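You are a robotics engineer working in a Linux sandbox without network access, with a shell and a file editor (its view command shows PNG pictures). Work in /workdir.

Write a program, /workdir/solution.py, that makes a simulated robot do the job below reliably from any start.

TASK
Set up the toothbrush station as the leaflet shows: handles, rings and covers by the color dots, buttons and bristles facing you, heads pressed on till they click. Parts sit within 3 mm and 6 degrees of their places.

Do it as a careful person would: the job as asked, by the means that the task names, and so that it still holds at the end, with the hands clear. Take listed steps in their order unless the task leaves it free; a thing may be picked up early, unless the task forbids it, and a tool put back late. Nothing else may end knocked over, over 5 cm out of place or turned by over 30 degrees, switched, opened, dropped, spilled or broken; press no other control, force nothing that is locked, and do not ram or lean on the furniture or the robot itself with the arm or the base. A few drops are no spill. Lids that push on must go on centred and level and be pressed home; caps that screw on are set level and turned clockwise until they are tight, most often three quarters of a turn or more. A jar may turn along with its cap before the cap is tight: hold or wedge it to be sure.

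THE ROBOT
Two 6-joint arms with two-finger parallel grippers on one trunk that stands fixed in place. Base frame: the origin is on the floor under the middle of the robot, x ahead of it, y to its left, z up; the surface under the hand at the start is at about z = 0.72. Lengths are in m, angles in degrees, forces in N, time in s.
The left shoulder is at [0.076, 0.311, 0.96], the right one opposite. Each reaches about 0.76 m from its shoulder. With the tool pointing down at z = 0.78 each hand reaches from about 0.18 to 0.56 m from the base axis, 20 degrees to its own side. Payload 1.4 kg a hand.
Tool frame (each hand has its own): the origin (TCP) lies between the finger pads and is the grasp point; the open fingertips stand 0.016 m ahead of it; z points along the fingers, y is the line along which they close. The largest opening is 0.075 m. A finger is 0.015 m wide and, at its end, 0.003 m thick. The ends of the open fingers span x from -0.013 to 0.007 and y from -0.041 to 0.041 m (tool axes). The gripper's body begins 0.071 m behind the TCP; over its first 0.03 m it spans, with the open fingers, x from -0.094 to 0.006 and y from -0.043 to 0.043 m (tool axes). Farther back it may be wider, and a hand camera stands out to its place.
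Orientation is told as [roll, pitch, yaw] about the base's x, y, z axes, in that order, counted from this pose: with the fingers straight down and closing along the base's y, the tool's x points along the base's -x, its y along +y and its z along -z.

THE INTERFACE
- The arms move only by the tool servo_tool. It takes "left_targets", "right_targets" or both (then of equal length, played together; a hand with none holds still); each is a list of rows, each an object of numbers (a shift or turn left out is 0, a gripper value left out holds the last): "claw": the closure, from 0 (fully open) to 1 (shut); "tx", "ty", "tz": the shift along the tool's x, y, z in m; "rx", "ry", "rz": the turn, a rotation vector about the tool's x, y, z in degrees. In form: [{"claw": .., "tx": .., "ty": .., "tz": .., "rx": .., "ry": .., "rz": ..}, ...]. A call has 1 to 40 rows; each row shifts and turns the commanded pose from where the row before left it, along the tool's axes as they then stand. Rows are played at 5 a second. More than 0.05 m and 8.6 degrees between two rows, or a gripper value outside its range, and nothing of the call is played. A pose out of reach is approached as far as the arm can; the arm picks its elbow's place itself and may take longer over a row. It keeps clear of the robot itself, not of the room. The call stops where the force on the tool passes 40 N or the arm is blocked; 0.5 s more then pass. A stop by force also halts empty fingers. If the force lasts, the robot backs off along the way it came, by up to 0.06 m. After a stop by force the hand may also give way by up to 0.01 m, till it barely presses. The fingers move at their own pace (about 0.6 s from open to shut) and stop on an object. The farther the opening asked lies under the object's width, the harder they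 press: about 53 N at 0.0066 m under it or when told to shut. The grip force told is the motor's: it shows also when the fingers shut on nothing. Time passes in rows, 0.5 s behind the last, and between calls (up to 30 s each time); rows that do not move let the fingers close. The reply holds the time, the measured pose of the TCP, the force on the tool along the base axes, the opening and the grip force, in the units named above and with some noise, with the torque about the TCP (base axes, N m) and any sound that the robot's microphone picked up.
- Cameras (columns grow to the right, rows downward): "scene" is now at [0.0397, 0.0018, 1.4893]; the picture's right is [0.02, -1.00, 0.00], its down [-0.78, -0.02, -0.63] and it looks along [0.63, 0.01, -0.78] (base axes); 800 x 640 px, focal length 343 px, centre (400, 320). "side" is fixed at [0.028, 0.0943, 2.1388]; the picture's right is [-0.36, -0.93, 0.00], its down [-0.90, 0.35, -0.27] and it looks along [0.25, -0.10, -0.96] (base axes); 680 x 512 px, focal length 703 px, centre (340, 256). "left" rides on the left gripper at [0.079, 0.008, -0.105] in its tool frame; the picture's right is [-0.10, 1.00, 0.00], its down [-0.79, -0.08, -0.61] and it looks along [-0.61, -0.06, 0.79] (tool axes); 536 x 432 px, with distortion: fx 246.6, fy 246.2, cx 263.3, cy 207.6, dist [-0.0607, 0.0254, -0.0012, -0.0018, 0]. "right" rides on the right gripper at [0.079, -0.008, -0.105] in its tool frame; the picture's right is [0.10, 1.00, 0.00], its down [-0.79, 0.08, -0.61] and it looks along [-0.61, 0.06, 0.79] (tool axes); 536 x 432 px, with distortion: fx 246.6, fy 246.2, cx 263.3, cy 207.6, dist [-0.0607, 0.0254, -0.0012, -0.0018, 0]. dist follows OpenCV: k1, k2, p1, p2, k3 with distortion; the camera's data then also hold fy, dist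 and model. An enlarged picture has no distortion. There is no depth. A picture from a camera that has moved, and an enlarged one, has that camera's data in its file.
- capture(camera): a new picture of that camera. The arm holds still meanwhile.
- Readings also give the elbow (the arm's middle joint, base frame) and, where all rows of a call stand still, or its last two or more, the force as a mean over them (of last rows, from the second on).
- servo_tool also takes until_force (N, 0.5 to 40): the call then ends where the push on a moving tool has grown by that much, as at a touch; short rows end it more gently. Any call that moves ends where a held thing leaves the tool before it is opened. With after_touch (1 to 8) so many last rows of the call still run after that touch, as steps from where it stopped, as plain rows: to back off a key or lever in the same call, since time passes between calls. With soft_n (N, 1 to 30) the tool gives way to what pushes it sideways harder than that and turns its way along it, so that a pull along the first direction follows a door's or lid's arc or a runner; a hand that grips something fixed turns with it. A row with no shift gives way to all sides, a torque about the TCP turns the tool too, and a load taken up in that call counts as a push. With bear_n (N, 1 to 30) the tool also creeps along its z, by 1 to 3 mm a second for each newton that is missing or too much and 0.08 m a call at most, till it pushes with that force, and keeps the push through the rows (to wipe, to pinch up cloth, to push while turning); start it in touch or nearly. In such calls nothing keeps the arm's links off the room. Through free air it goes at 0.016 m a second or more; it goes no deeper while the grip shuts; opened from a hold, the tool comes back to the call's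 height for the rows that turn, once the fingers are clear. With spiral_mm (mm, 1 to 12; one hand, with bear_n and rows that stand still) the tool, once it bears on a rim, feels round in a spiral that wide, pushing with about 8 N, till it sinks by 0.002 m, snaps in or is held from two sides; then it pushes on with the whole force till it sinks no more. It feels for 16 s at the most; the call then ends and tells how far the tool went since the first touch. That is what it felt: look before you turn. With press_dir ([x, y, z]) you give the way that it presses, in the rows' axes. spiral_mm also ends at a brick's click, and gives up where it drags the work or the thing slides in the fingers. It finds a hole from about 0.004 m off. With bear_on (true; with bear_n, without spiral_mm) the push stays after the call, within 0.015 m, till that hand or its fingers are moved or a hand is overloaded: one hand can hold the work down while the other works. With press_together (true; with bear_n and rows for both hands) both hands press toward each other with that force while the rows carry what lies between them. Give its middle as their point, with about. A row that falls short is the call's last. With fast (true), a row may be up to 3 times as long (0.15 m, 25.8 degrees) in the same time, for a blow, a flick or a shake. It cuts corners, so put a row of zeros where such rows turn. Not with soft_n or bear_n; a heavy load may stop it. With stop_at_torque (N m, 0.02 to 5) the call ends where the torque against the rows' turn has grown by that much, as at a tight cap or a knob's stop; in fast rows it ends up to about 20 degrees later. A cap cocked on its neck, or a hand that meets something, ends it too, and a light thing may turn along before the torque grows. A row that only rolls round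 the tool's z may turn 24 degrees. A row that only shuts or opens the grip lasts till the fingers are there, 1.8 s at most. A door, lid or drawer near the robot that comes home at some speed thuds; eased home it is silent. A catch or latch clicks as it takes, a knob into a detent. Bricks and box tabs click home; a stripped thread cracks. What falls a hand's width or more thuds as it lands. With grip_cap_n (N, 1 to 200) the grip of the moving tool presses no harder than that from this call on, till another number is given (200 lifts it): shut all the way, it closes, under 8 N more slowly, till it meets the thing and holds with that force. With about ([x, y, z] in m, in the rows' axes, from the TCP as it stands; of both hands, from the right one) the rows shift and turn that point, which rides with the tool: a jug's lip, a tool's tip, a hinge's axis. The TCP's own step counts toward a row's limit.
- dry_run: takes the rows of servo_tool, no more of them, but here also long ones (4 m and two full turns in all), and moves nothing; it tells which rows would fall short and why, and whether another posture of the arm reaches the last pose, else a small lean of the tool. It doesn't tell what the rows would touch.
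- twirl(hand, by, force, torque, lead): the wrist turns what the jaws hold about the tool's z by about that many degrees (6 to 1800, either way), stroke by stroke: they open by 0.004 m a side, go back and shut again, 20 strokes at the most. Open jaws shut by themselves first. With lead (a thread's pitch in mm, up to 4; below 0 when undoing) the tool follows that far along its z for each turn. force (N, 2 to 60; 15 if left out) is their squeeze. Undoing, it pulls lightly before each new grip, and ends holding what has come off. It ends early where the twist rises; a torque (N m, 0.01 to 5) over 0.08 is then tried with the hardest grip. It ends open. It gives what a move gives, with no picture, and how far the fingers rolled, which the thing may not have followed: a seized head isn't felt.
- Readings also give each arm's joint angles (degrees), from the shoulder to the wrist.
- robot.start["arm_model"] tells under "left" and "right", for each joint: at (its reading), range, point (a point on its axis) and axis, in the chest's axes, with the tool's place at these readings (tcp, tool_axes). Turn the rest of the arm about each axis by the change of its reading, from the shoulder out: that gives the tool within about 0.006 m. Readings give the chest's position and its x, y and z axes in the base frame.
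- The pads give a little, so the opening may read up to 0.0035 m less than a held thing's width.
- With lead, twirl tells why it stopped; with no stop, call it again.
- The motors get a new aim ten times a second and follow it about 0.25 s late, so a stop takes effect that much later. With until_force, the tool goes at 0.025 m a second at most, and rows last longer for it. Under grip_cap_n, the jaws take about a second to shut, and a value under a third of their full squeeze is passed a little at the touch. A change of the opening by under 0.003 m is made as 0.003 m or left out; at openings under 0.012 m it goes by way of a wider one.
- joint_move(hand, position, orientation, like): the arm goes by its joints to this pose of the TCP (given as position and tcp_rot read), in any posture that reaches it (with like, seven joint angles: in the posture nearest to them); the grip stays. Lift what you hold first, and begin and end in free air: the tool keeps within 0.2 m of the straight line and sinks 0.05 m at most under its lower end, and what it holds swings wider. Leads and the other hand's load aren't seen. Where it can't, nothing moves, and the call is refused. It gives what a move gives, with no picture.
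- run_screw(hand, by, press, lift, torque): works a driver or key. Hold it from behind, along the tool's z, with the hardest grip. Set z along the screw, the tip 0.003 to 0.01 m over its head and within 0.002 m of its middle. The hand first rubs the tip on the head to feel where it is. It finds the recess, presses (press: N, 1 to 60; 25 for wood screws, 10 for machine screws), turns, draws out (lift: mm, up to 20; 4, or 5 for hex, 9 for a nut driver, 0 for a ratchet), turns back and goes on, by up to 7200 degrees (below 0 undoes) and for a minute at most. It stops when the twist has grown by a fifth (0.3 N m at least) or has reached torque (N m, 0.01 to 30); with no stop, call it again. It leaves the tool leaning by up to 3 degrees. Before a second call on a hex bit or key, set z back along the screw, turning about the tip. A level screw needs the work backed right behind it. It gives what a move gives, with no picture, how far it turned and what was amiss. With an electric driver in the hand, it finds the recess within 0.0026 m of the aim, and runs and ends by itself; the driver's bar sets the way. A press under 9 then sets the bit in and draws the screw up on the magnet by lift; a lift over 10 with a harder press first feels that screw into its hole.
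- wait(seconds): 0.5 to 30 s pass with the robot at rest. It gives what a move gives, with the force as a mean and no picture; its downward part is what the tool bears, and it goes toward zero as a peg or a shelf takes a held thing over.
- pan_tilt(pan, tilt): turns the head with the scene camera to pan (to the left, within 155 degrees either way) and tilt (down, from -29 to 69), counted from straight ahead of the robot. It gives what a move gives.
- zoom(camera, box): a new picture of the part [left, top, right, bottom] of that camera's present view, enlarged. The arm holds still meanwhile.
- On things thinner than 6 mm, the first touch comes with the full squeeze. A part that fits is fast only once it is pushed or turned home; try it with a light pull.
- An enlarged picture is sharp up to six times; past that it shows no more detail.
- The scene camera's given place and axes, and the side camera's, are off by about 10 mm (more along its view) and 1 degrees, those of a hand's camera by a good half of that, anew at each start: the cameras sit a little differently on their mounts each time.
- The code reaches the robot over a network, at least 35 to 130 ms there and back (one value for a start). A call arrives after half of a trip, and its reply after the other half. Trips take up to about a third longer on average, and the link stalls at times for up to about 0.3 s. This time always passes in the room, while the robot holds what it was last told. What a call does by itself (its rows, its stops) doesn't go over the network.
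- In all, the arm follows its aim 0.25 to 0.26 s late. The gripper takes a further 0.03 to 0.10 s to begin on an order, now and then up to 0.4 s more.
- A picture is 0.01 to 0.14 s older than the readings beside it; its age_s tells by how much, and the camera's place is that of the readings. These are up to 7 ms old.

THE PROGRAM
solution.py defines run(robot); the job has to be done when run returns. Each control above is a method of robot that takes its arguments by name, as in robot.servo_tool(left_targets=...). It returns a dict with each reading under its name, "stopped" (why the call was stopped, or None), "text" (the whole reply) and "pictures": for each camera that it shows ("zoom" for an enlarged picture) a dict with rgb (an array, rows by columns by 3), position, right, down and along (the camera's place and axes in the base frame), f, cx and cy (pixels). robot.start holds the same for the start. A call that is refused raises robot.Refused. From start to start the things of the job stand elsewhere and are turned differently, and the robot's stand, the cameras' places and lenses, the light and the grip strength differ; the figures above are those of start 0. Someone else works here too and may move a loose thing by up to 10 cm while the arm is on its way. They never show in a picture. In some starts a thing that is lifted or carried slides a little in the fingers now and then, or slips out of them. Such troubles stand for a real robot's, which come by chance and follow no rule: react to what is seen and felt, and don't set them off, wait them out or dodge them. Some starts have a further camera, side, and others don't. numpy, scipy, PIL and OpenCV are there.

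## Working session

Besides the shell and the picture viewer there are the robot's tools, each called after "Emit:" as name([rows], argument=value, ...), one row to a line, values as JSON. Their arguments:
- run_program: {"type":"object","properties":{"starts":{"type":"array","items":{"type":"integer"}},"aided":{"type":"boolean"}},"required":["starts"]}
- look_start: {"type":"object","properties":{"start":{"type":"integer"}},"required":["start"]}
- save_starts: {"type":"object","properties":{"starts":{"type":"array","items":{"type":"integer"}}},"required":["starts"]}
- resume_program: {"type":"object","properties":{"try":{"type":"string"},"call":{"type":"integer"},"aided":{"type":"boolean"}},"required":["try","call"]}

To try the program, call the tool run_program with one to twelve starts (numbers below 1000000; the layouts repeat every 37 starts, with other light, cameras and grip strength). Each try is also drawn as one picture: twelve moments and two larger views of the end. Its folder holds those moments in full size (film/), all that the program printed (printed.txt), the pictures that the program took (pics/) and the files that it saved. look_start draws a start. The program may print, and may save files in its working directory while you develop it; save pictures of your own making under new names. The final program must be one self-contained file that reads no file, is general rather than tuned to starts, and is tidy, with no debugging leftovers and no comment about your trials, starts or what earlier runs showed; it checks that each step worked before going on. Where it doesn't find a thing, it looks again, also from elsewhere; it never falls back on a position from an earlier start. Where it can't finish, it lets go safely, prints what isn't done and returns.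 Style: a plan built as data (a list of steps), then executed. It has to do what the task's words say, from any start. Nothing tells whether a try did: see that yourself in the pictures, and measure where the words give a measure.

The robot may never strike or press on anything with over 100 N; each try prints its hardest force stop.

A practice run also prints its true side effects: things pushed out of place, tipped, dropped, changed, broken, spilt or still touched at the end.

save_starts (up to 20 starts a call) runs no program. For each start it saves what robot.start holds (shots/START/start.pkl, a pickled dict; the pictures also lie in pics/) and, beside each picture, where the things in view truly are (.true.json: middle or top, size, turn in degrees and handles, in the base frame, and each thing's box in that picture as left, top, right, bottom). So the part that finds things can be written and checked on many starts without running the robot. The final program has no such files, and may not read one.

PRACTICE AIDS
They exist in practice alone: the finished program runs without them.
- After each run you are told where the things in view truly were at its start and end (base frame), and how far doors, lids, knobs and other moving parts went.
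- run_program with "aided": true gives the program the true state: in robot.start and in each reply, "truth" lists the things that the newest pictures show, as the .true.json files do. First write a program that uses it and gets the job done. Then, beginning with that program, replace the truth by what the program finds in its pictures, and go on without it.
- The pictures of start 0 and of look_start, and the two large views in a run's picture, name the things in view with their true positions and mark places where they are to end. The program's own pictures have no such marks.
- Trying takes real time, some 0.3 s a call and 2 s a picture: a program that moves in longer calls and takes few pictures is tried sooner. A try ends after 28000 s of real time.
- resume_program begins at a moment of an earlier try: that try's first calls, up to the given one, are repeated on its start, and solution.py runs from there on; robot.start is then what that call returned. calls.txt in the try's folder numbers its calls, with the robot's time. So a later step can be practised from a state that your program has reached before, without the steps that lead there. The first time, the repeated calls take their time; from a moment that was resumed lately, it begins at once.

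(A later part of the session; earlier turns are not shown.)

```bash
cd /workdir; cat src/30_shapes.py src/35_colour.py src/40_fitting.py
```

```text
MAT_Z, TABLE_Z = -34.0, -46.0
BRUSH_ROW, DOT_ROW, FRONT_ROW = 30.0, 7.0, -36.0
BRUSH_PLACES = (93.0, 31.0, -31.0, -93.0)
FRONT_PLACES = {"tube": 95.0, "floss": 30.0, "timer": -34.0, "cup": -93.0}
FACING_ROBOT = turn(Y, -90)


def station_pieces():
    pieces = [block("white", (-65, 65), (-130, 130), (-0.1, 0)),
              block("hole", (-64, 64), (-129, 129), (MAT_Z, -1), edges=False)]
    for y in BRUSH_PLACES:
        pieces += [disc("hole", 13.5, shift(BRUSH_ROW, y)), disc("dot", 6, shift(DOT_ROW, y))]
    for kind, radius in (("tube", 14.5), ("timer", 10.5), ("cup", 17.5)):
        pieces.append(disc("hole", radius, shift(FRONT_ROW, FRONT_PLACES[kind])))
    slot = corners((-8.75, 8.75), (-20.75, 20.75), (0,))
    return pieces + [mark("hole", slot, shift(FRONT_ROW, FRONT_PLACES["floss"]))]


def handle_pieces(colour):
    return [lathe(colour, (0, 11.9), (1.1, 13), (2, 13)),
            lathe("white", (2, 13), (26, 13)),
            lathe(colour, (26, 13), (97.5, 13), (120.3, 10.6), (121.5, 9.8)),
            lathe("white", (121.5, 4.2), (128, 4.2), (128.5, 3.7), facets=24),
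            lathe("steel", (128.5, 2), (145.5, 2), (146.8, 0.8), facets=16),
            disc("white", 5, shift(-13.55, 0, 84) @ FACING_ROBOT),
            disc("white", 3, shift(-13.55, 0, 68) @ FACING_ROBOT)]


def ring_pieces(colour):
    return [lathe(colour, (0, 9.6), (0.4, 10), (5.6, 10), (6, 9.6)),
            disc("hole", 5.3, shift(z=6)), disc("hole", 5.3, turn(X, 180))]


def rounded_block(xs, ys, zs, radius):
    inner = corners(*[(low + radius, high - radius) for low, high in (xs, ys, zs)])
    outward = unit(corners((-1, 0, 1), (-1, 0, 1), (-1, 0, 1)))
    points = (inner[:, None] + radius * outward).reshape(-1, 3)
    return points[ConvexHull(points).vertices]


def head_pieces(_):
    return [lathe("white", (0, 6.6), (0.7, 7.25), (14, 7.25), (20, 6)),
            lathe("white", (20, 6), (48, 3.6)),
            Piece("white", rounded_block((-1, 4.6), (-5.7, 5.7), (46, 67.5), 2.2)),
            block("bristle", (-7.85, -1), (-4.3, 4.3), (49.8, 65.2))]


def cover_pieces(colour):
    return [lathe(colour, (0, 12.5), (28, 12.5), (31, 10.5)), disc("hole", 9.9, turn(X, 180))]


def tube_pieces(_):
    crimp = corners((-0.6, 0.6), (-20.4, 20.4), (99,))
    return [lathe("orange", (0, 13.2), (0.8, 14), (22, 14)),
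            Piece("white", np.vstack([circle(13.5, 22), crimp]))]


def floss_pieces(_):
    return [Piece("purple", np.vstack([corners((-7.9, 7.9), (-19.6, 19.6), (0, 45)),
                                       corners((-7.5, 7.5), (-15.5, 15.5), (50,))]))]


def timer_pieces(_):
    return [lathe("red", (0, 9.1), (0.9, 10), (8, 10)), lathe("red", (62, 10), (69.1, 10), (70, 9.1)),
            lathe("sand", (8, 6), (24, 6), (35, 0.8), facets=16)]


def cup_pieces(_):
    return [lathe("teal", (0, 16.5), (0.5, 17), (24, 17)), lathe("teal", (24, 17), (48, 20.1)),
            disc("hole", 18.55, shift(z=48))]


# Cross-sections of a finger: z, front x, back x, inner y and outer y, counted from the pad.
FINGER = np.array([[16, 5.2, -4.6, 0, 2.0], [14.8, 6, -5.9, 0, 2.7], [-6, 6, -24, 0.1, 6.0],
                   [-30, 6.2, -46, 1.9, 14.7], [-45, 6.4, -67, 2.8, 21], [-54, 6.4, -94, 3, 24],
                   [-70, 6.4, -94, 3, 24]])
WIDEST = 75.0


def finger_pieces(side):
    cuts = [corners((front, back), (side * inner, side * outer), (z,)) for z, front, back, inner, outer in FINGER]
    return [Piece("dark", np.vstack(cuts[:3])), Piece("dark", np.vstack(cuts[2:4])),
            Piece("dark", np.vstack(cuts[3:5]), edges=False), Piece("dark", np.vstack(cuts[4:]), edges=False)]


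def finger_balls(side):
    rows, z = [], 14.7
    while z > -68:
        front, back, inner, outer = (np.interp(-z, -FINGER[:, 0], column) for column in FINGER[:, 1:].T)
        radius, y = (outer - inner) / 2, side * (outer + inner) / 2
        rows.append(ball_row((front - radius, y, z), (back + radius, y, z), radius * 1.1, max(4, radius * 1.1)))
        z -= max(3.5, radius * 1.1)
    return np.vstack(rows)


def link_pieces():
    """Rough hulls of the links and the gripper's body, which hide things from the cameras."""
    def hull(*spans):
        return block("dark", *spans, edges=False)
    return [[], [hull((-42, 42), (-48, 48), (-40, 305))], [hull((-102, 30), (-42, 42), (-30, 280))],
            [hull((-48, 48), (-42, 42), (-36, 110))], [hull((-48, 48), (-36, 36), (-36, 50))], [],
            [hull((-95, 7), (-46, 46), (-100, -62)), hull((-95, -12), (-32, 32), (-170, -100)),
             hull((-14, 76), (-12, 12), (-136, -118))]]


def link_balls(side):
    """Balls around the forearm, the wrist, and the gripper's body with its camera, by link."""
    body = [ball_row((x, -30, -82), (x, 30, -82), 21) for x in (-80, -56, -32, -8)]
    body += [ball_row((-44, 0, -110), (-44, 0, -165), 33), ball_row((-80, 0, -105), (-80, 0, -125), 22),
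             ball_row((-10, 5 * side, -126), (75, 5 * side, -126), 10), [[88, 7 * side, -120, 22]]]
    return {2: ball_row((-60, 0, 40), (-60, 0, 245), 44), 3: ball_row((0, 0, 0), (0, 0, 74), 50),
            6: np.vstack(body)}


COLOURS = ["blue", "green", "pink", "yellow", "purple", "red", "teal", "orange", "white", "steel", "bristle", "sand", "dark", "hole", "dot", "mat", "wood"]


def membership(colours, kinds):
    return np.full(colours.shape[:-1], 0.7)


# ---------------------------------------------------------------- fitting outlines

class View:
    """An undistorted picture and the frame of the camera that took it."""

    def __init__(self, image, focal, centre, frame):
        self.image, self.focal, self.centre, self.frame = image, focal, np.asarray(centre), frame
        self.size = np.array(image.shape[1::-1])

    def local(self, points):
        return apply(inverse(self.frame.world()), points)

    def pixels(self, local):
        return self.focal * local[..., :2] / np.maximum(local[..., 2:], 1e-3) + self.centre

    def project(self, points):
        return self.pixels(self.local(points))

    def rays(self, pixels):
        flat = (np.asarray(pixels, float) - self.centre) / self.focal
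        return unit(np.concatenate([flat, np.ones_like(flat[..., :1])], -1)) @ self.frame.world()[:3, :3].T

    def on_level(self, pixels, z):
        eye, rays = self.frame.world()[:3, 3], self.rays(pixels)
        return eye + rays * (z - eye[2]) / rays[..., 2:]

    def contains(self, pixels, border=0):
        return ((pixels >= border) & (pixels <= self.size - 1 - border)).all(-1)

    def sample(self, pixels):
        return cv2.remap(self.image, pixels.astype(np.float32), None, cv2.INTER_CUBIC,
                         borderMode=cv2.BORDER_REPLICATE)


def first_hits(view, pixels, bodies):
    """Distance to, and colour of, the nearest modelled surface behind each pixel."""
    depth, colour = np.full(len(pixels), np.inf), np.full(len(pixels), -1)
    eye, rays = view.frame.world()[:3, 3], view.rays(pixels)
    for body in bodies:
        world = body.world()
        own_eye, own_rays = apply(inverse(world), eye), rays @ world[:3, :3]
        for piece in body.pieces:
            if piece.shows(own_eye):
                entry = piece.entry(own_eye, own_rays)
                colour[entry < depth] = COLOURS.index(piece.colour)
                depth = np.minimum(depth, entry)
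    return depth, colour


class Outline:
    """Points on the visible outline of a body in a view, and the edges found near them."""

    SPACING = 5.0
    STEP_ASIDE = 0.7

    def __init__(self, view, body, bodies):
        self.view, self.body = view, body
        to_view = inverse(view.frame.world()) @ body.world()
        eye = inverse(to_view)[:3, 3]
        found = [self.along(piece, eye) for piece in body.pieces if piece.edges and piece.shows(eye)]
        points, outward, inside, spacing = (np.concatenate(column) for column in zip(*found))
        local = apply(to_view, points)
        pixels = view.pixels(local)
        keep = np.flatnonzero((local[:, 2] > 15) & view.contains(pixels, 4))
        normals = unit((outward[keep] @ to_view[:3, :3].T)[:, :2])
        aside = normals * (self.STEP_ASIDE * view.focal / local[keep, 2:])
        depth, colour = first_hits(view, np.vstack([pixels[keep] - aside, pixels[keep] + aside]), bodies)
        depth, colour, distance = depth.reshape(2, -1), colour.reshape(2, -1), norm(local[keep])
        seen = (colour[0] == inside[keep]) & (colour[1] != inside[keep])
        seen &= (depth[0] > distance - 14) & (depth[1] > distance - 4)
        keep = keep[seen]
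        self.points, self.pixels, self.normals = points[keep], pixels[keep], normals[seen]
        self.inside, self.spacing = inside[keep], spacing[keep]
        self.scale = view.focal / local[keep, 2]

    def along(self, piece, eye):
        start = piece.points[piece.rim(eye)]
        end = np.roll(start, -1, 0)
        a, b = unit(start - eye), unit(end - eye)
        arc = np.r_[0, np.cumsum(norm(b - a))]
        distance = norm(piece.centre - eye)
        step = max(self.SPACING / self.view.focal, 0.6 / distance, arc[-1] / 160)
        count = int(arc[-1] / step) + 4
        at = np.interp((np.arange(count) + 0.5) * arc[-1] / count, arc, np.arange(len(arc)))
        side, share = at.astype(int), (at % 1)[:, None]
        outward = unit(np.cross(a, b))[side]
        outward *= -np.sign(outward @ (piece.points.mean(0) - eye))[:, None]
        return (start[side] + share * (end - start)[side], outward,
                np.full(count, COLOURS.index(piece.colour)), np.full(count, arc[-1] / count * distance))

    def search(self, reach):
        """Rate every place within reach (mm) across the outline as the body's edge."""
        self.reach = max(2.5, reach * np.median(self.scale))
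        step = max(0.5, self.reach / 14)
        lag = max(1, round(0.9 / step))
        gap = max(lag, round(2.0 / step))
        count = int(self.reach / step) + 1
        across = np.arange(-count - gap, count + gap + 1) * step
        line = self.pixels[:, None] + across[:, None] * self.normals[:, None]
        tangent = (self.normals[:, ::-1] * (0.8, -0.8))[:, None]
        profile = (self.view.sample(line + tangent) + self.view.sample(line - tangent)) / 2
        middle = np.arange(gap, len(across) - gap)
        change = profile[:, middle + lag] - profile[:, middle - lag]
        contrast = norm(change)
        member = membership(profile, self.inside)
        fitting = (0.1 + member[:, middle - gap]) * (1.1 - 0.7 * member[:, middle + gap]) / 1.21
        before, peak, after = contrast[:, :-2], contrast[:, 1:-1], contrast[:, 2:]
        is_peak = (peak >= before) & (peak > after) & self.view.contains(line[:, middle[1:-1]], 2)
        nudge = 0.5 * (before - after) / np.minimum(before - 2 * peak + after, -1e-6)
        self.offsets = across[middle[1:-1]] + step * nudge * is_peak
        self.rating = is_peak * fitting[:, 1:-1] * peak ** 2 / (peak ** 2 + 18.0 ** 2) * (peak / 60) ** 0.2
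        self.polarity = np.tanh(change[:, 1:-1].sum(-1) / (peak + 1))

    def best_shift(self):
        """How far across itself the outline moves under the best shift in the picture."""
        steps = np.linspace(-self.reach, self.reach, 29)
        near = np.exp(-0.5 * ((self.offsets[:, None] - steps[:, None]) / (self.reach / 12)) ** 2)
        rated = (near * self.rating[:, None]).max(-1)
        shifts = np.stack(np.meshgrid(steps, steps), -1).reshape(-1, 2)
        shifts = shifts[norm(shifts) <= self.reach]
        moved = shifts @ self.normals.T
        index = np.rint((moved + self.reach) / (steps[1] - steps[0])).astype(int)
        total = rated[np.arange(len(rated)), index].sum(1) * (1 - 0.15 * norm(shifts) / self.reach)
        return moved[np.argmax(total)]

    def linearise(self, free):
        """How far the outline has moved across itself, and its derivatives by the frames."""
        world = apply(self.body.world(), self.points)
        local = self.view.local(world)
        moved = np.sum((self.view.pixels(local) - self.pixels) * self.normals, 1)
        slope = np.c_[self.normals, -np.sum(self.normals * local[:, :2], 1) / local[:, 2]]
        slope = (slope * self.view.focal / local[:, 2:]) @ self.view.frame.world()[:3, :3].T
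        jacobian = np.zeros((len(world), 6 * len(free) + 1))
        for index, frame in enumerate(free):
            sign = (frame in self.body.chain()) - (frame in self.view.frame.chain())
            if sign:
                at = frame.world()
                own = sign * slope @ at[:3, :3]
                lever = np.radians(np.cross(apply(inverse(at), world), own))
                jacobian[:, 6 * index:6 * index + 6] = np.c_[own, lever]
        return moved, jacobian

    def choose(self, expected, width):
        """The likeliest edge near the expected offsets: its offset, rating and polarity."""
        score = self.rating * np.exp(-0.5 * ((self.offsets - expected[:, None]) / width) ** 2)
        pick = np.arange(len(score)), score.argmax(1)
        return self.offsets[pick], self.rating[pick], self.polarity[pick]

    def noise(self):
        return np.hypot(0.3, 0.1 * self.scale)


def fit(views, targets, free, bodies, reach=4.0):
    """Move the free frames, as far as their doubt allows, till the targets' outlines lie on edges.

    Returns for each target the share of its visible outline that does, and that outline's length.
    """
    start = [frame.local.copy() for frame in free]
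    prior = np.zeros((6 * len(free) + 1,) * 2)
    prior[-1, -1] = 1 / 0.3 ** 2
    for index, frame in enumerate(free):
        part = slice(6 * index, 6 * index + 6)
        prior[part, part] = np.linalg.inv(frame.covariance + 1e-6 * np.eye(6))
    state, information, first = np.zeros(len(prior)), prior, True
    while True:
        outlines = [Outline(view, body, bodies) for view in views for body in targets]
        outlines = [outline for outline in outlines if len(outline.points) >= 4]
        for outline in outlines:
            outline.search(reach)
        for narrowing in (0.35, 0.25, 0.18, 0.14):
            information, pull = prior.copy(), -prior @ state
            for outline in outlines:
                moved, jacobian = outline.linearise(free)
                expected = outline.best_shift() if first and reach > 2 else moved
                width = np.maximum(outline.reach * narrowing, 2 * outline.noise())
                offset, rating, polarity = outline.choose(expected, width[:, None])
                jacobian[:, -1] = polarity
                weight = rating / (1 + (2 * (offset - expected) / width) ** 2) ** 2
                weight *= np.minimum(1, outline.spacing / 4) / outline.noise() ** 2
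                information += jacobian.T @ (jacobian * weight[:, None])
                pull += jacobian.T @ (weight * (offset - moved - polarity * state[-1]))
            state += np.linalg.solve(information, pull)
            for index, frame in enumerate(free):
                frame.local = start[index] @ from_twist(state[6 * index:6 * index + 6])
            first = False
        if reach <= 1.0:
            break
        reach = max(1.0, reach / 2.5)
    covariance = np.linalg.inv(information)
    for index, frame in enumerate(free):
        frame.covariance = covariance[6 * index:6 * index + 6, 6 * index:6 * index + 6]
    return {body: support([outline for outline in outlines if outline.body is body]) for body in targets}


def support(outlines):
    good, length = 0.0, 1e-6
    for outline in outlines:
        moved, _ = outline.linearise([])
        slack = np.maximum(1.0, 0.35 * outline.scale)
        offset, rating, _ = outline.choose(moved, slack[:, None])
        good += outline.spacing @ ((abs(offset - moved) < slack) * np.minimum(1, rating / 0.3))
        length += outline.spacing.sum()
    return good / length, length
```

```bash
cd /workdir; cat cal0.py; cat dv.py; cat tools.py; cat solution.py | head -120
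```

```text
from vis import *
CAL={'left':([0.73,0.34,-4.49,-0.46,0.8,-1.],[0.11,0.05,-0.05,-0.59,-0.17,-0.52],[-0.08,0.19,-0.09,8.33,-1.52,7.49]),
'right':([-1.73,0.41,-8.69,-0.42,-0.56,0.37],[-0.28,0.24,0.2,2.99,-1.13,-3.53],[0.03,0.07,-0.06,-3.9,1.1,7.31])}
def true_tool(h,M):
    m,o,w=map(np.array,CAL[h]); W=T(rv(w[:3]*D),np.array([.4,-.02,.757])+w[3:]/1e3)@T(None,[-.4045,.0195,-.766])
    return inv(W)@fk(h,ik(h,M)+o)
def cmd_tool(h,M):
    m,o,w=map(np.array,CAL[h]); W=T(rv(w[:3]*D),np.array([.4,-.02,.757])+w[3:]/1e3)@T(None,[-.4045,.0195,-.766])
    return fk(h,ik(h,W@M)-o)
def dmount(h): m=np.array(CAL[h][0]); return ex(np.r_[m[:3]/1e3,m[3:]*D])
def true_cam(l):
    h=l['cam']; M=read(l['read'],h); return true_tool(h,M)@inv(M)@View(l['pic']).M0@dmount(h)

O0=np.array([.4045,-.0195,.766]); SHIFT=T(None,O0-[.4,-.02,.757])
import pickle
_C=pickle.load(open('/workdir/tmp/cams4.pkl','rb')); FIXED={'scene':SHIFT@_C[4][0],'side':SHIFT@_C[5][0]}
def view(l): return View(l['pic'],true_cam(l) if l['cam'] in SG else FIXED[l['cam']].copy())
from dev import Rig,ori
class Rig0(Rig):
    def tool(s,h): return true_tool(h,read(s.last,h))
    def cam(s,c): return s.tool(c)@s.mount[c]@dmount(c) if c in SG else FIXED[c]
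    def zoom_at(s,c,X,size,tag=''):
        p=s.r.start['pictures'][c]; x=tf(inv(s.cam(c)),X); u,v=View(p,s.cam(c)).proj(X)
        H,W=p['rgb'].shape[:2]; hw=min(W/2,p['f']*size/2/x[2]); hh=hw*H/W
        u=np.clip(u,hw,W-hw); v=np.clip(v,hh,H-hh)
        return s.zoom(c,[u-hw,v-hh,u+hw,v+hh],tag)
    def look(s,h,X,d,el,az,up=20,roll=0): return s.lookat(h,X,d,el,az,up,roll)@s.mount[h]@inv(s.mount[h]@dmount(h))
    def tgo(s,h,M,**kw): return s.go(h,cmd_tool(h,M),**kw)
    def tjgo(s,h,M,**kw): return s.jgo(h,cmd_tool(h,M),**kw)
    def settle(s,h,M,n=5,tol=.0012):
        qt=ik(h,cmd_tool(h,M))
        for k in range(n):
            e=qt-ik(h,read(s.last,h))
            if np.linalg.norm((s.tool(h)-M)[:3,3])<tol: break
            qc=ik(h,s.C[h]); q=ik(h,read(s.last,h)); band=np.array([.35,1.2,1.,.9,.8,.7])
            c=np.where(abs(e)>.12,np.where(np.sign(e)*(qc-q)>band*.6,qc+e*.9,qt+np.sign(e)*band*.9),qc)
            s.send(h,[fk(h,c)])
        print('settled',k,((s.tool(h)-M)[:3,3]*1e3).round(1))
"""dev helpers on top of main.py"""
import sys; sys.path.insert(0,'/workdir')
import main as m
from main import *
from tools import sheet, load
import pickle,time
np.set_printoptions(suppress=True,linewidth=200,precision=2)
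def overlay(view,targets,bodies,k=2,crop=True,pad=25):
    im=cv2.resize(np.clip(view.image,0,255).astype(np.uint8),None,fx=k,fy=k,interpolation=cv2.INTER_CUBIC); P=[]
    for b in targets:
        o=Outline(view,b,bodies)
        if len(o.points)<4: continue
        o.search(1.); sl=np.maximum(1.,.35*o.scale); off,r,_=o.choose(np.zeros(len(o.points)),sl[:,None]); P.append(o.pixels)
        for u,a,rr,s in zip((o.pixels+.5)*k-.5,off,r,sl):
            cv2.circle(im,tuple(np.round(u*16).astype(int)),18,(0,255,0) if abs(a)<s and rr>.15 else (255,0,255),-1,cv2.LINE_AA,4)
    if crop and P:
        P=np.vstack(P); a=np.maximum(P.min(0)-pad,0).astype(int)*k; b=(P.max(0)+pad).astype(int)*k; im=im[a[1]:b[1],a[0]:b[0]]
    return im
def fitsheet(ims,path='/workdir/tmp/a.png',cols=4,size=470):
    o=[]
    for i in ims:
        s=size/max(i.shape[:2]); o.append(cv2.resize(i,None,fx=s,fy=s,interpolation=cv2.INTER_AREA if s<1 else cv2.INTER_CUBIC))
    sheet(o,path,cols)
def old_view(l,M):
    """view from old logs; M in metres, base frame of start 0"""
    p=l['pic']; M=M.copy(); M[:3,3]=(M[:3,3]-[.4045,-.0195,.766])*1e3
    return View(p['rgb'].astype(np.float32),p['f'],(p['cx']-.5,p['cy']-.5),Frame(M))
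import numpy as np, cv2, pickle, glob
def sheet(ims,path,cols=3,w=None):
    if w: ims=[cv2.resize(i,(w,int(round(i.shape[0]*w/i.shape[1]))),interpolation=cv2.INTER_AREA if w<i.shape[1] else cv2.INTER_CUBIC) for i in ims]
    H=max(i.shape[0] for i in ims); W=max(i.shape[1] for i in ims); n=(len(ims)+cols-1)//cols
    o=np.zeros((H*n,W*min(cols,len(ims)),3),np.uint8)
    for k,i in enumerate(ims): o[k//cols*H:k//cols*H+i.shape[0],k%cols*W:k%cols*W+i.shape[1]]=i
    cv2.imwrite(path,o[...,::-1])
def load(n): return pickle.load(open(glob.glob(f'/workdir/runs/{n:03d}_*/log.pkl')[0],'rb'))
import sys; sys.path.insert(0,'/workdir')
from cal0 import *
def run(robot):
    g=Rig0(robot)
    try: work(robot,g)
    finally: g.save()
def work(robot,g):
    P={t['name'].split()[0]+'_'+t['name'].split()[-1]:np.array(t['centre']) for t in robot.start['truth']}
    P['h1']=np.array([.511,-.201,.772]);P['h2']=np.array([.511,-.253,.772]); P['st']=np.array([.34,-.145,.75])
    home=dict(g.C)
    def hop(h,M,z=.93):
        U=g.C[h].copy(); U[2,3]=max(U[2,3],z); V=M.copy(); V[2,3]=max(z,V[2,3])
        if margin(ik(h,U))>0: g.go(h,U)
        if margin(ik(h,V))>2: g.tjgo(h,V)
        g.tjgo(h,M,still=2)
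    def look(h,X,d,el,az,names,up=26):
        M=g.look(h,X,d,el,az,up); print(M[:3,3].round(3),margin(ik(h,M))); hop(h,M); g.cap(h,'wide')
        for n,s in names: g.zoom_at(h,P[n],s,n)
    h='right'
    look(h,[.54,-.22,.76],.23,25,0,[('h1',.12),('green_ring',.06),('yellow_cover',.07),('teal_cup',.1)])
    look(h,[.511,-.23,.77],.2,28,85,[('h2',.12),('green_ring',.06),('teal_cup',.1),('purple_case',.1)])
    look(h,[.54,-.22,.76],.2,68,0,[('h1',.1),('pink_ring',.06),('teal_cup',.1),('yellow_cover',.07)])
    look(h,[.45,-.3,.745],.22,35,70,[('yellow_handle',.2),('blue_handle',.2)])
    P['tip']=np.array([.46,-.36,.745]); g.zoom_at(h,P['tip'],.06,'tip'); g.zoom_at(h,[.33,-.36,.745],.06,'foot')
    look(h,[.45,-.33,.745],.2,80,0,[('yellow_handle',.22),('tip',.06)])
    look(h,[.55,-.07,.76],.22,28,20,[('teal_cup',.1),('purple_case',.1)],30)
    look(h,[.53,-.02,.76],.22,40,75,[('purple_case',.1)],30)
    look(h,[.383,-.213,.77],.22,28,30,[('red_timer',.12),('st',.1)])
    hop(h,T(ori(0,20,0),[.42,-.25,.93]))
    SHOW=np.array([.36,-.1,.97]); rng=np.random.default_rng(0)
    def blob(M): return tf(M,[[0,0,0],[-.04,0,-.05],[-.04,0,-.1],[-.044,0,-.16],[.088,0,-.12],[.03,0,-.12],[-.044,0,-.22]])
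    def see(c,w,d):
        best=(-9,)
        for k in range(3000):
            el,az=rng.uniform(-40,80),rng.uniform(-170,20); sc=(Rz(az)@Ry(el))[:,0]@w
            if sc<best[0]: continue
            M=g.look('left',c,d,el,az,rng.uniform(5,30),rng.uniform(-120,120)); q=ik('left',M)
            if margin(q)<10 or q[1]<-30 or blob(M)[:,2].min()<.88 or blob(M)[:,0].min()<.2: continue
            if np.linalg.norm(blob(M)[:,None]-blob(g.tool('right')),axis=2).min()<.11: continue
            best=(sc,M)
        print('see',np.degrees(np.arccos(best[0])).round()); g.tjgo('left',T(ori(-40,30,0),[.33,.25,1.])); g.tjgo('left',best[1],still=2)
    def show(name,X,opening,cap,below,pitch=20,head=0):
        M=T(ori(head,pitch,0),X); g.claw(h,1-opening/.075)
        U=M.copy(); U[2,3]+=.06; hop(h,U); U[2,3]-=.035; g.tgo(h,U); g.settle(h,U); g.zoom_at(h,X,.1,name+'_pre'); g.tgo(h,M,step=.006); g.settle(h,M)
        g.zoom_at(h,X,.1,name+'_at'); r=g.claw(h,1,grip_cap_n=cap); print(name,r['right_grip_width'],r['right_finger_force']); back=g.C[h].copy()
        g.go(h,T(None,[0,0,.1])@back,step=.01); g.zoom_at(h,g.tool(h)[:3,3],.1,name+'_held'); up=g.C[h].copy()
        hop(h,T(ori(45,85,70),[.42,-.06,.98])); c=tf(g.tool(h)@inv(M),np.array(X)-[0,0,below])
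        for w in ([0,0,1],[-.4,0,.9]):
            see(c,(g.tool(h)@inv(M))[:3,:3]@w,.24); g.zoom_at('left',c,.05,name+'_under'); g.zoom_at('left',c,.14,name+'_under')
        hop('left',T(ori(-60,30,0),[.3,.25,.97]))
        g.jgo(h,up); g.go(h,T(None,[0,0,.02])@back); g.go(h,back,step=.005); g.settle(h,M); g.claw(h,1-opening/.075); g.go(h,T(None,[0,0,.1])@back,step=.01)
    show('ring',P['pink_ring']+[0,0,.009],.036,15,.012,35)
    show('cover',P['yellow_cover']+[0,0,.011],.042,15,.026)
    show('head',[.511,-.201,.762],.032,30,.03)
    for claw in (0,1):
        g.claw(h,claw,grip_cap_n=200)
        for hd,roll,ws in ((0,0,([0,-1,0],[0,-.7,-.7])),(0,90,([-1,0,0],[1,0,0])[:1]),(0,-90,([1,0,0],)),(60,0,([0,0,-1],))):
            g.tjgo('left',T(ori(-40,30,0),[.33,.25,1.])); hop(h,T(ori(hd,60,roll),SHOW+[.08,-.02,-.04])); c=tf(g.tool(h),[-.03,0,-.03])
            for w in ws:
                see(c,g.tool(h)[:3,:3]@w,.29); g.zoom_at('left',c,.2,'fing%d'%claw)
            g.zoom_at('scene',c,.2,'fing%d'%claw)
    g.save()
```

View /workdir/start0/pics/000_scene.png

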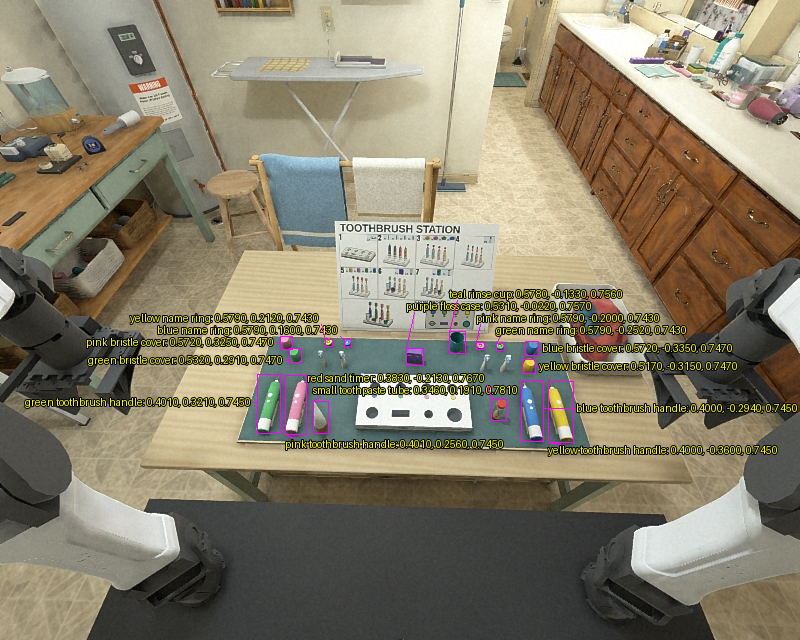

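View /workdir/tmp/leaf.png

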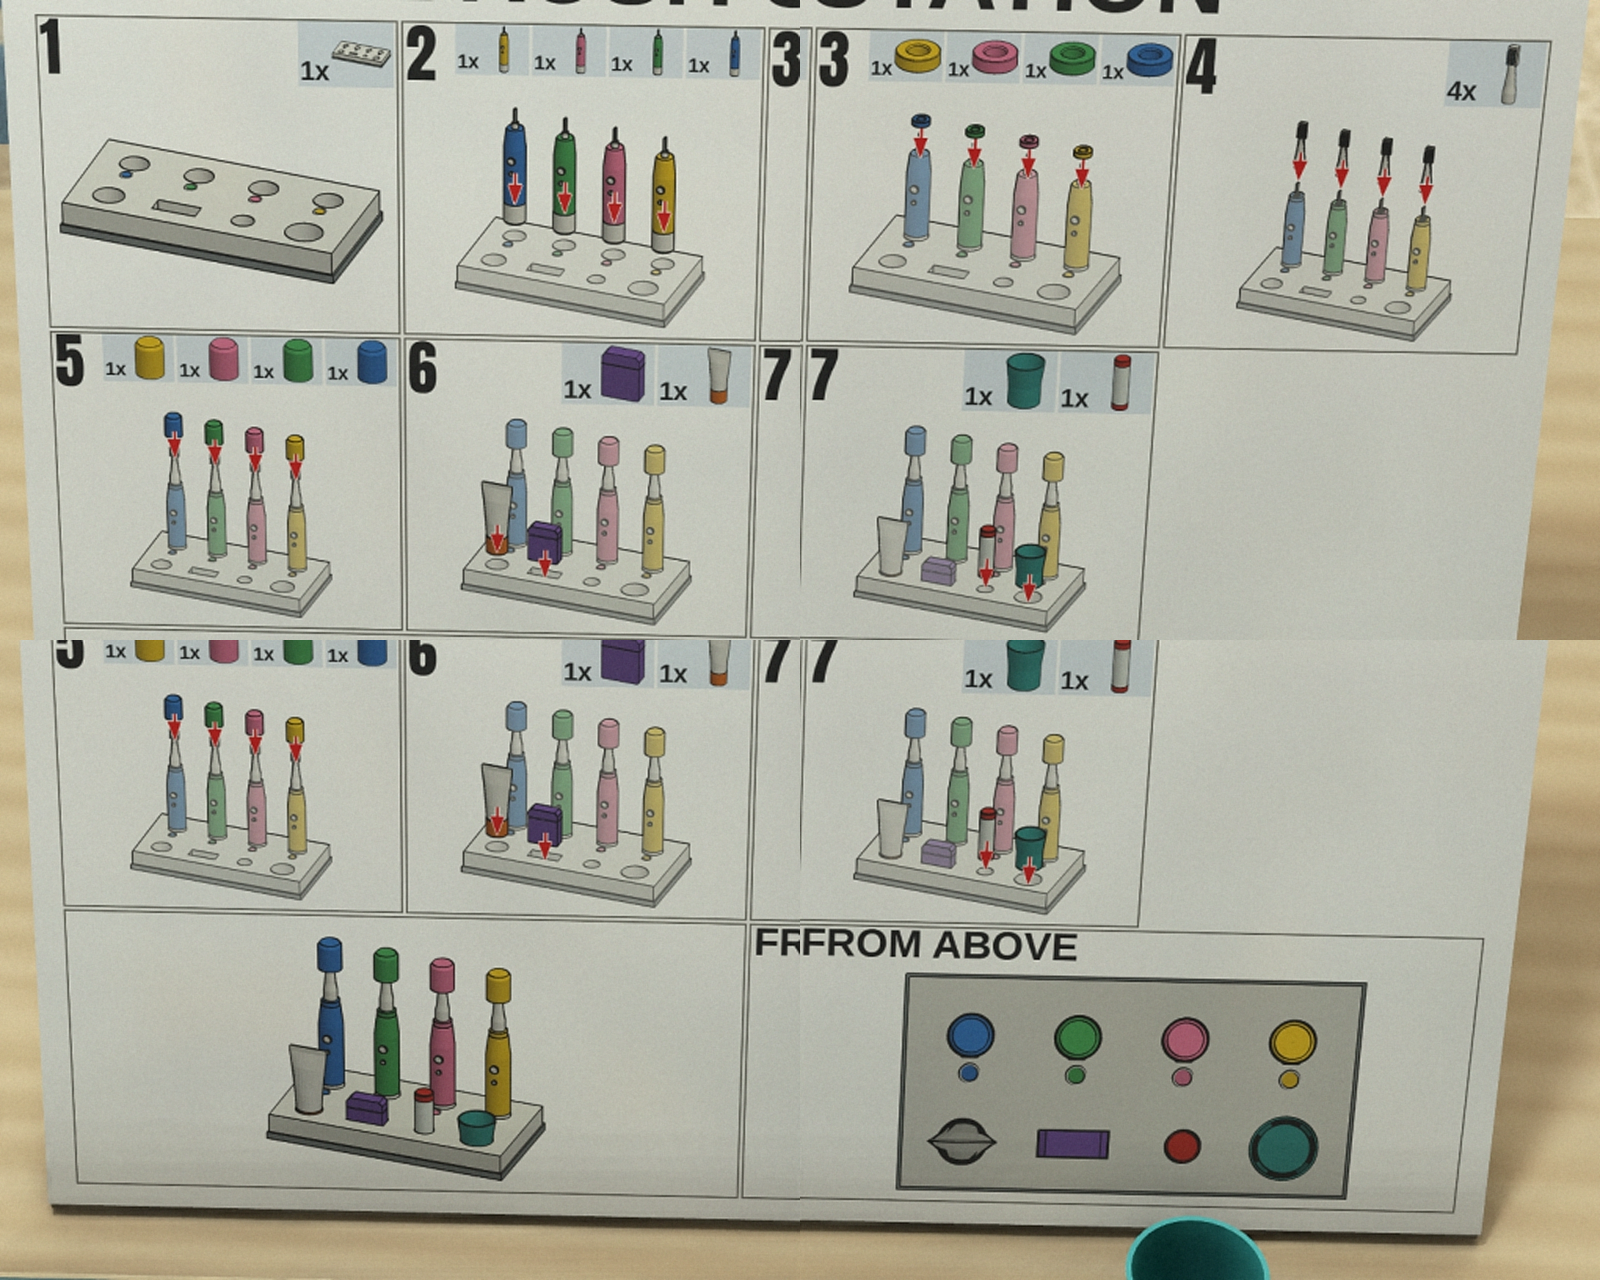

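```bash
cd /workdir; cat dev.py; cat tmp/layouts.py; python tmp/layouts.py 2>&1 | head -60
```

```text
from kin import *
import pickle,time,os
def ori(yaw=0,pitch=0,roll=0): return Rz(yaw)@Ry(-pitch)@R0@Rz(roll)
def camT(p): 
    R=Rot.from_matrix(np.c_[p['right'],p['down'],p['along']]).as_matrix(); return T(R,p['position'])
class Rig:
    def __init__(s,robot):
        s.r=robot; s.last=dict(robot.start); s.C={h:read(robot.start,h) for h in SG}; s.log=[]
        s.mount={h:inv(read(robot.start,h))@camT(robot.start['pictures'][h]) for h in SG if h in robot.start['pictures']}
        for c,p in robot.start['pictures'].items(): s.keep(c,p,'start')
    def keep(s,c,p,tag):
        s.log.append(dict(cam=c,tag=tag,pic=p,read={k:v for k,v in s.last.items() if k not in('pictures','text','arm_model')},cmd={h:s.C[h].copy() for h in SG}))
    def save(s): pickle.dump(s.log,open('log.pkl','wb'))
    def send(s,h,path,claw=None,still=0,**kw):
        rows=[]
        for B in path: rows+=rows_to(s.C[h],B,.045,8); s.C[h]=B
        rows+=[{}]*still
        if claw is not None: rows[0]=dict(rows[0],claw=claw)
        while rows:
            r=s.r.servo_tool(**{h+'_targets':rows[:40]},**kw); rows=rows[40:]; s.last.update(r)
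            if r['stopped']: print('STOPPED',r['stopped'])
            for k in r:
                if 'reach' in k: print('SHORT',r[k]); s.sync(h); return r
        return r
    def jgo(s,h,B,**kw):
        a,b=ik(h,s.C[h]),ik(h,B); d=inv(s.C[h])@B
        n=int(max(1,np.abs(a-b).max()/6,np.linalg.norm(d[:3,3])/.03))
        return s.send(h,[fk(h,a+(b-a)*(i+1)/n) for i in range(n)],**kw)
    def go(s,h,B,step=.02,**kw):
        d=inv(s.C[h])@B; w=lg(d[:3,:3]); n=int(max(1,np.ceil(np.linalg.norm(d[:3,3])/step),np.linalg.norm(w)/D/6))
        return s.send(h,[s.C[h]@T(rv(w*(i+1)/n),d[:3,3]*(i+1)/n) for i in range(n)],**kw)
    def claw(s,h,c,**kw):
        r=s.r.servo_tool(**{h+'_targets':[{'claw':c}]},**kw); s.last.update(r); return r
    def cap(s,c,tag=''):
        p=s.r.capture(camera=c)['pictures'][c]; s.keep(c,p,tag); s.cur=p; return p
    def zoom(s,c,box,tag=''):
        p=s.r.zoom(camera=c,box=[float(x) for x in box])['pictures']['zoom']; s.keep(c,p,tag); return p
    def zoom_at(s,c,X,size,tag=''):
        if c in SG: p=s.r.start['pictures'][c]; M=read(s.last,c)@s.mount[c]
        else: p=s.r.start['pictures'][c]; M=camT(p)
        x=(inv(M)@np.r_[X,1])[:3]; u=p['f']*x[0]/x[2]+p['cx']; v=p['f']*x[1]/x[2]+p['cy']
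        H,W=p['rgb'].shape[:2]; hw=min(W/2,p['f']*size/2/x[2]); hh=hw*H/W
        u=np.clip(u,hw,W-hw); v=np.clip(v,hh,H-hh)
        return s.zoom(c,[u-hw,v-hh,u+hw,v+hh],tag)
    def sync(s,h):
        r=s.r.joint_move(hand=h,position=s.last[h+'_position'],orientation=s.last[h+'_tcp_rot']); s.C[h]=read(s.last,h); t=s.last['time_s']; s.last.update(r)
        print('sync',r['time_s']-t,((read(r,h)-s.C[h])[:3,3]*1e3).round(1))
    def lookat(s,h,X,d,el,az,up=20,roll=0):
        """camera d from X, elevation el, heading az; X appears up degrees above the picture's middle"""
        w=Rz(az)@Ry(el)@[1,0,0]; Rc=Rz(az)@Ry(el)@np.array([[0,0,1],[1,0,0],[0,1,0.]])@Rz(roll)@Rx(-up)
        return T(Rc,np.array(X)-d*w)@inv(s.mount[h])
import json, glob, pickle, numpy as np, sys, os
for k in sorted(int(x) for x in os.listdir('shots')):
    T={}
    for f in glob.glob(f'shots/{k}/pics/*.true.json'):
        for t in json.load(open(f))['things']: T[t['name']]=t
    s=pickle.load(open(f'shots/{k}/start.pkl','rb'))
    hs=[T.get(c+' toothbrush handle') for c in ('green','pink','blue','yellow')]
    ref=np.array([0.321,0.256,-0.294,-0.36])+0.0195
    P=np.array([h['centre'][:2] for h in hs if h]); r=np.array([x for x,h in zip(ref,hs) if h])
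    A=np.linalg.lstsq(np.c_[np.ones(len(r)),r],P,rcond=None)[0]
    o=A[0]; ey=A[1]/np.linalg.norm(A[1]); ex=np.array([ey[1],-ey[0]]); yaw=np.degrees(np.arctan2(ex[1],ex[0]))
    print('== start',k,'origin',o.round(3),'yaw %.1f'%yaw,'cams',list(s['pictures']),'head',s['text'].split('\n')[-1],'L',s['left_position'],s['left_tcp_rot'],'R',s['right_position'],s['right_tcp_rot'], 'scene',s['pictures']['scene']['position'],s['pictures']['scene']['f'],s['pictures']['scene']['rgb'].shape)
    out=[]
    for n in sorted(T,key=lambda n:n.split()[-1]):
        t=T[n]; d=np.array(t['centre'][:2])-o
        if 'handle' in n and k>1 or 'ring' in n and k>1: continue
        out.append('%s %s(%.3f %.3f %.3f y%.0f t%d)'%(n.split()[0],n.split()[-1],d@ex,d@ey,t['centre'][2],(t['yaw']-yaw+180)%360-180,t['tilt']))
    print('   ','; '.join(out))
== start 0 origin [ 0.4  -0.02] yaw -0.1 cams ['scene', 'right', 'left', 'side'] head head pan, tilt: [1.2, 50.9] L [0.2557, 0.4699, 1.0136] [0.8, 0.3, 0.6] R [0.2666, -0.4538, 0.9862] [-0.6, 0.9, -0.6] scene [0.0397 0.0018 1.4893] 343.0 (640, 800, 3)
    purple case(0.131 -0.002 0.757 y-96 t0); blue cover(0.172 -0.315 0.747 y139 t0); green cover(0.131 0.311 0.747 y0 t0); pink cover(0.171 0.345 0.747 y-90 t0); yellow cover(0.117 -0.295 0.747 y-90 t0); teal cup(0.178 -0.113 0.756 y-176 t0); blue handle(-0.000 -0.275 0.745 y-90 t90); green handle(-0.000 0.341 0.745 y-90 t90); pink handle(0.000 0.276 0.745 y-90 t90); yellow handle(0.000 -0.341 0.745 y-90 t90); blue ring(0.178 0.180 0.743 y-90 t0); green ring(0.179 -0.232 0.743 y-90 t0); pink ring(0.179 -0.180 0.743 y-90 t0); yellow ring(0.178 0.232 0.743 y-90 t0); red timer(-0.017 -0.194 0.767 y-122 t0); small tube(-0.055 0.210 0.781 y-169 t0)
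== start 1 origin [ 0.3  -0.02] yaw -0.1 cams ['scene', 'right', 'left', 'side'] head head pan, tilt: [1.0, 63.8] L [0.2894, 0.167, 1.0225] [-0.7, 0.0, -0.4] R [0.2636, -0.0725, 1.0139] [-0.1, -0.9, 1.1] scene [2.2800e-02 1.2000e-03 1.4717e+00] 374.3 (640, 800, 3)
    purple case(0.194 -0.148 0.757 y-176 t0); blue cover(0.166 -0.351 0.747 y-143 t0); green cover(0.116 0.295 0.747 y-90 t0); pink cover(0.133 0.397 0.747 y92 t0); yellow cover(0.117 -0.295 0.747 y-90 t0); teal cup(0.270 -0.262 0.744 y90 t0); blue handle(-0.000 -0.274 0.745 y-90 t90); green handle(-0.000 0.341 0.745 y-90 t90); pink handle(0.000 0.276 0.745 y-90 t90); yellow handle(0.000 -0.341 0.745 y-90 t90); blue ring(0.178 0.180 0.743 y-90 t0); green ring(0.179 -0.232 0.743 y-90 t0); pink ring(0.179 -0.180 0.743 y-90 t0); yellow ring(0.178 0.232 0.743 y-90 t0); red timer(-0.063 -0.173 0.767 y60 t0); small tube(0.061 0.180 0.781 y-156 t0)
== start 2 origin [ 0.35 -0.02] yaw -0.1 cams ['scene', 'right', 'left', 'side'] head head pan, tilt: [-4.9, 59.1] L [0.3439, 0.1921, 0.9562] [-0.9, 0.0, -0.4] R [0.2673, -0.4556, 0.9534] [0.0, 1.0, -0.7] scene [ 0.0291 -0.0065  1.4776] 403.3 (640, 800, 3)
    purple case(0.166 0.023 0.757 y-102 t0); blue cover(0.152 -0.368 0.747 y-169 t0); green cover(0.116 0.295 0.747 y-90 t0); pink cover(0.186 0.319 0.747 y68 t0); yellow cover(0.117 -0.295 0.747 y-90 t0); teal cup(-0.041 -0.182 0.756 y95 t0); red timer(0.027 -0.184 0.767 y97 t0); small tube(-0.072 0.217 0.781 y-147 t0)
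== start 3 origin [ 0.35 -0.02] yaw -0.1 cams ['scene', 'right', 'left', 'side'] head head pan, tilt: [7.5, 53.4] L [0.2577, 0.4669, 1.0104] [0.5, 0.4, 0.6] R [0.2663, -0.4584, 0.9527] [-0.2, 1.0, -0.8] scene [0.036  0.0108 1.4855] 349.2 (640, 800, 3)
    purple case(0.143 0.019 0.757 y-152 t0); blue cover(0.195 -0.353 0.747 y47 t0); green cover(0.116 0.295 0.747 y-90 t0); pink cover(0.196 0.311 0.747 y144 t0); yellow cover(0.131 -0.319 0.747 y-168 t0); teal cup(0.012 -0.175 0.756 y156 t0); red timer(-0.045 -0.219 0.767 y-94 t0); small tube(-0.058 0.201 0.781 y-54 t0)
== start 4 origin [ 0.4  -0.02] yaw -0.0 cams ['scene', 'right', 'left', 'side'] head head pan, tilt: [7.0, 64.6] L [0.2553, 0.4714, 0.999] [-0.3, 0.3, 0.7] R [0.2714, -0.453, 0.9531] [-0.1, 0.8, -0.7] scene [0.0212 0.0082 1.4708] 346.9 (640, 800, 3)
    purple case(0.053 -0.170 0.757 y123 t0); blue cover(0.149 -0.349 0.747 y38 t0); green cover(0.120 0.313 0.747 y7 t0); pink cover(0.162 0.420 0.732 y-180 t90); yellow cover(0.117 -0.295 0.747 y-90 t0); teal cup(0.122 0.003 0.756 y59 t0); red timer(-0.047 -0.219 0.767 y148 t0); small tube(0.039 0.195 0.781 y165 t0)
== start 5 origin [0.35 0.03] yaw -0.1 cams ['scene', 'right', 'left', 'side'] head head pan, tilt: [4.7, 60.4] L [0.3228, 0.228, 0.9862] [-0.4, -0.2, -0.4] R [0.3189, -0.088, 0.9561] [0.9, 0.3, 0.7] scene [0.0274 0.0061 1.4759] 314.5 (640, 800, 3)
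    purple case(0.097 0.079 0.757 y97 t0); blue cover(0.203 -0.384 0.747 y162 t0); green cover(0.116 0.295 0.747 y-90 t0); pink cover(0.191 0.426 0.732 y1 t90); yellow cover(0.148 -0.298 0.747 y159 t0); teal cup(0.175 0.037 0.756 y-176 t0); red timer(0.232 -0.096 0.757 y109 t45); small tube(0.000 0.224 0.781 y38 t0)
== start 6 origin [0.4  0.03] yaw -0.1 cams ['scene', 'right', 'left', 'side'] head head pan, tilt: [2.6, 65.4] L [0.2943, 0.557, 0.9556] [1.0, -0.2, 0.9] R [0.2797, -0.4356, 0.9514] [0.0, 1.4, -0.7] scene [0.0204 0.0031 1.4699] 387.8 (640, 800, 3)
    purple case(0.176 -0.007 0.757 y-33 t0); blue cover(0.197 -0.319 0.747 y-35 t0); green cover(0.116 0.295 0.747 y-90 t0); pink cover(0.157 0.315 0.747 y-73 t0); yellow cover(0.112 -0.278 0.747 y8 t0); teal cup(0.195 -0.079 0.756 y-54 t0); red timer(0.054 -0.206 0.767 y-14 t0); small tube(0.055 0.207 0.781 y168 t0)
== start 7 origin [ 0.35 -0.07] yaw -0.1 cams ['scene', 'right', 'left', 'side'] head head pan, tilt: [-9.4, 62.4] L [0.3073, 0.1298, 0.9553] [-0.4, -0.2, -0.8] R [0.3108, -0.1133, 0.9554] [0.8, 0.4, 0.9] scene [ 0.0238 -0.0116  1.4735] 327.7 (640, 800, 3)
    purple case(0.106 0.025 0.757 y-123 t0); blue cover(0.223 -0.380 0.732 y85 t90); green cover(0.116 0.295 0.747 y-90 t0); pink cover(0.167 0.420 0.735 y-148 t0); yellow cover(0.117 -0.295 0.747 y-90 t0); teal cup(0.150 -0.072 0.756 y-96 t0); red timer(-0.063 -0.165 0.767 y40 t0); small tube(-0.016 0.224 0.781 y-105 t0)
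== start 8 origin [ 0.4  -0.02] yaw -0.1 cams ['scene', 'right', 'left', 'side'] head head pan, tilt: [-0.1, 67.9] L [0.3156, 0.5331, 0.9557] [0.8, -0.7, 0.8] R [0.2699, -0.4547, 0.9958] [-0.6, 0.2, -0.7] scene [ 1.6800e-02 -2.0000e-04  1.4671e+00] 366.4 (640, 800, 3)
    purple case(0.116 0.045 0.757 y5 t0); blue cover(0.194 -0.387 0.747 y114 t0); green cover(0.116 0.295 0.747 y-90 t0); pink cover(0.193 0.369 0.747 y-4 t0); yellow cover(0.125 -0.309 0.747 y-167 t0); teal cup(0.167 -0.037 0.756 y79 t0); red timer(0.275 -0.255 0.755 y-120 t0); small tube(-0.079 0.197 0.781 y-52 t0)
== start 9 origin [0.4  0.03] yaw -0.1 cams ['scene', 'right', 'left', 'side'] head head pan, tilt: [1.7, 52.0] L [0.2382, 0.4898, 0.9831] [0.5, 0.4, 0.7] R [0.3217, -0.0847, 0.9557] [-0.2, -0.3, 1.0] scene [0.0384 0.0025 1.4876] 386.6 (640, 800, 3)
    purple case(0.128 0.091 0.757 y0 t0); blue cover(0.180 -0.365 0.747 y-147 t0); green cover(0.116 0.295 0.747 y-90 t0); pink cover(0.140 0.349 0.747 y-90 t0); yellow cover(0.161 -0.282 0.747 y162 t0); teal cup(0.119 0.022 0.756 y70 t0); red timer(0.184 -0.100 0.767 y149 t0); small tube(-0.076 0.190 0.781 y130 t0)
== start 10 origin [ 0.3  -0.07] yaw -0.1 cams ['scene', 'right', 'left', 'side'] head head pan, tilt: [-9.5, 63.6] L [0.3102, 0.1208, 0.9952] [-0.2, 0.1, -0.9] R [0.3001, -0.1403, 0.9799] [0.6, 0.4, 0.7] scene [ 0.0222 -0.0115  1.472 ] 323.4 (640, 800, 3)
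    purple case(0.170 0.075 0.757 y22 t0); blue cover(0.141 -0.375 0.747 y171 t0); green cover(0.116 0.295 0.747 y-90 t0); pink cover(0.156 0.337 0.747 y-63 t0); yellow cover(0.113 -0.275 0.747 y101 t0); teal cup(0.163 0.000 0.756 y-135 t0); red timer(0.048 -0.178 0.767 y103 t0); small tube(0.169 0.274 0.781 y-10 t0)
== start 11 origin [ 0.35 -0.07] yaw -0.1 cams ['scene', 'right', 'left', 'side'] head head pan, tilt: [-3.4, 61.1] L [0.2719, 0.4515, 1.0162] [0.6, 0.4, 0.6] R [0.2507, -0.4734, 0.9997] [-0.9, 0.1, -0.8] scene [ 0.0265 -0.0043  1.475 ] 360.1 (640, 800, 3)
    purple case(0.127 0.103 0.757 y-153 t0); blue cover(0.134 -0.339 0.747 y12 t0); green cover(0.115 0.322 0.747 y140 t0); pink cover(0.177 0.432 0.733 y2 t90); yellow cover(0.117 -0.295 0.747 y-90 t0); teal cup(0.186 0.083 0.756 y97 t0); red timer(0.173 -0.012 0.767 y-116 t0); small tube(-0.068 0.201 0.781 y-114 t0)
```

```bash
cd /workdir; grep -il "dry" runs/*/printed.txt runs/*/calls.txt; grep -i -A6 "dry\|short" runs/001_start0/printed.txt | cut -c1-400 | head -40; ls runs/008_start0 runs/008_start0/pics | head -24; head -c 900 runs/008_start0/calls.txt; cat kin.py | grep -A12 "def rows_to"
```

```text
runs/003_start0/calls.txt
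runs/008_start0:
calls.txt
film
film.png
log.pkl
pics
printed.txt
solution.py

runs/008_start0/pics:
000_left.json
000_left.png
000_right.json
000_right.png
000_scene.json
000_scene.png
000_side.json
000_side.png
005_right.json
005_right.png
006_zoom.json
006_zoom.png
007_zoom.json
007_zoom.png
1 0.8 s servo_tool
2 4.0 s servo_tool
3 5.6 s servo_tool
4 5.6 s capture
5 5.7 s zoom
6 5.7 s zoom
7 5.8 s zoom
8 5.8 s zoom
9 7.2 s servo_tool
10 11.2 s servo_tool
11 12.5 s servo_tool
12 12.6 s capture
13 12.6 s zoom
14 12.7 s zoom
15 12.7 s zoom
16 12.8 s zoom
17 14.2 s servo_tool
18 18.6 s servo_tool
19 18.6 s capture
20 18.7 s zoom
21 18.7 s zoom
22 18.8 s zoom
23 18.8 s zoom
24 22.6 s servo_tool
25 24.0 s servo_tool
26 24.0 s capture
27 24.1 s zoom
28 24.1 s zoom
29 24.2 s zoom
30 24.2 s zoom
31 25.8 s servo_tool
32 29.6 s servo_tool
33 29.6 s capture
34 29.7 s zoom
35 29.7 s zoom
36 32.5 s servo_tool
37 33.8 s servo_tool
38 33.9 s capture
39 33.9 s zoom
40 34.0 s zoom
41 35.1 s servo_tool
42 37.5 s servo_tool
43 38.9 s servo_tool
44 38.9 s capture
45 39.0 s zoom
46 40.1 s servo_tool
47 43.3 s servo_tool
48 44.9 s servo_tool
49 44.9 s capture
50 44.9 s zoom
51 45.0 s zoom
52 46.2 sdef rows_to(A,B,step=0.02,ang=5):
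    d=inv(A)@B; n=int(max(1,np.ceil(np.linalg.norm(d[:3,3])/step),np.ceil(np.linalg.norm(lg(d[:3,:3]))/D/ang)))
    w=lg(d[:3,:3]); out=[]; P=np.eye(4)
    for i in range(1,n+1):
        Q=T(rv(w*i/n),d[:3,3]*i/n); e=inv(P)@Q; P=Q
        out.append(dict(zip(('tx','ty','tz','rx','ry','rz'),map(float,np.r_[e[:3,3],lg(e[:3,:3])/D]))))
    return out

GEO=dict(bx=.06,by=.3,bz=.96,r=.02,l1=.264,l2=.245,l2u=.06,l3=.0744,l4=.1659,off=.044)
LIM=np.array([[-148,173],[-88,118],[2,175],[-88,88],[2,178],[-118,118.]])
SG={'left':1,'right':-1}
def frames(h,q,g=GEO):
    s=SG[h]
```

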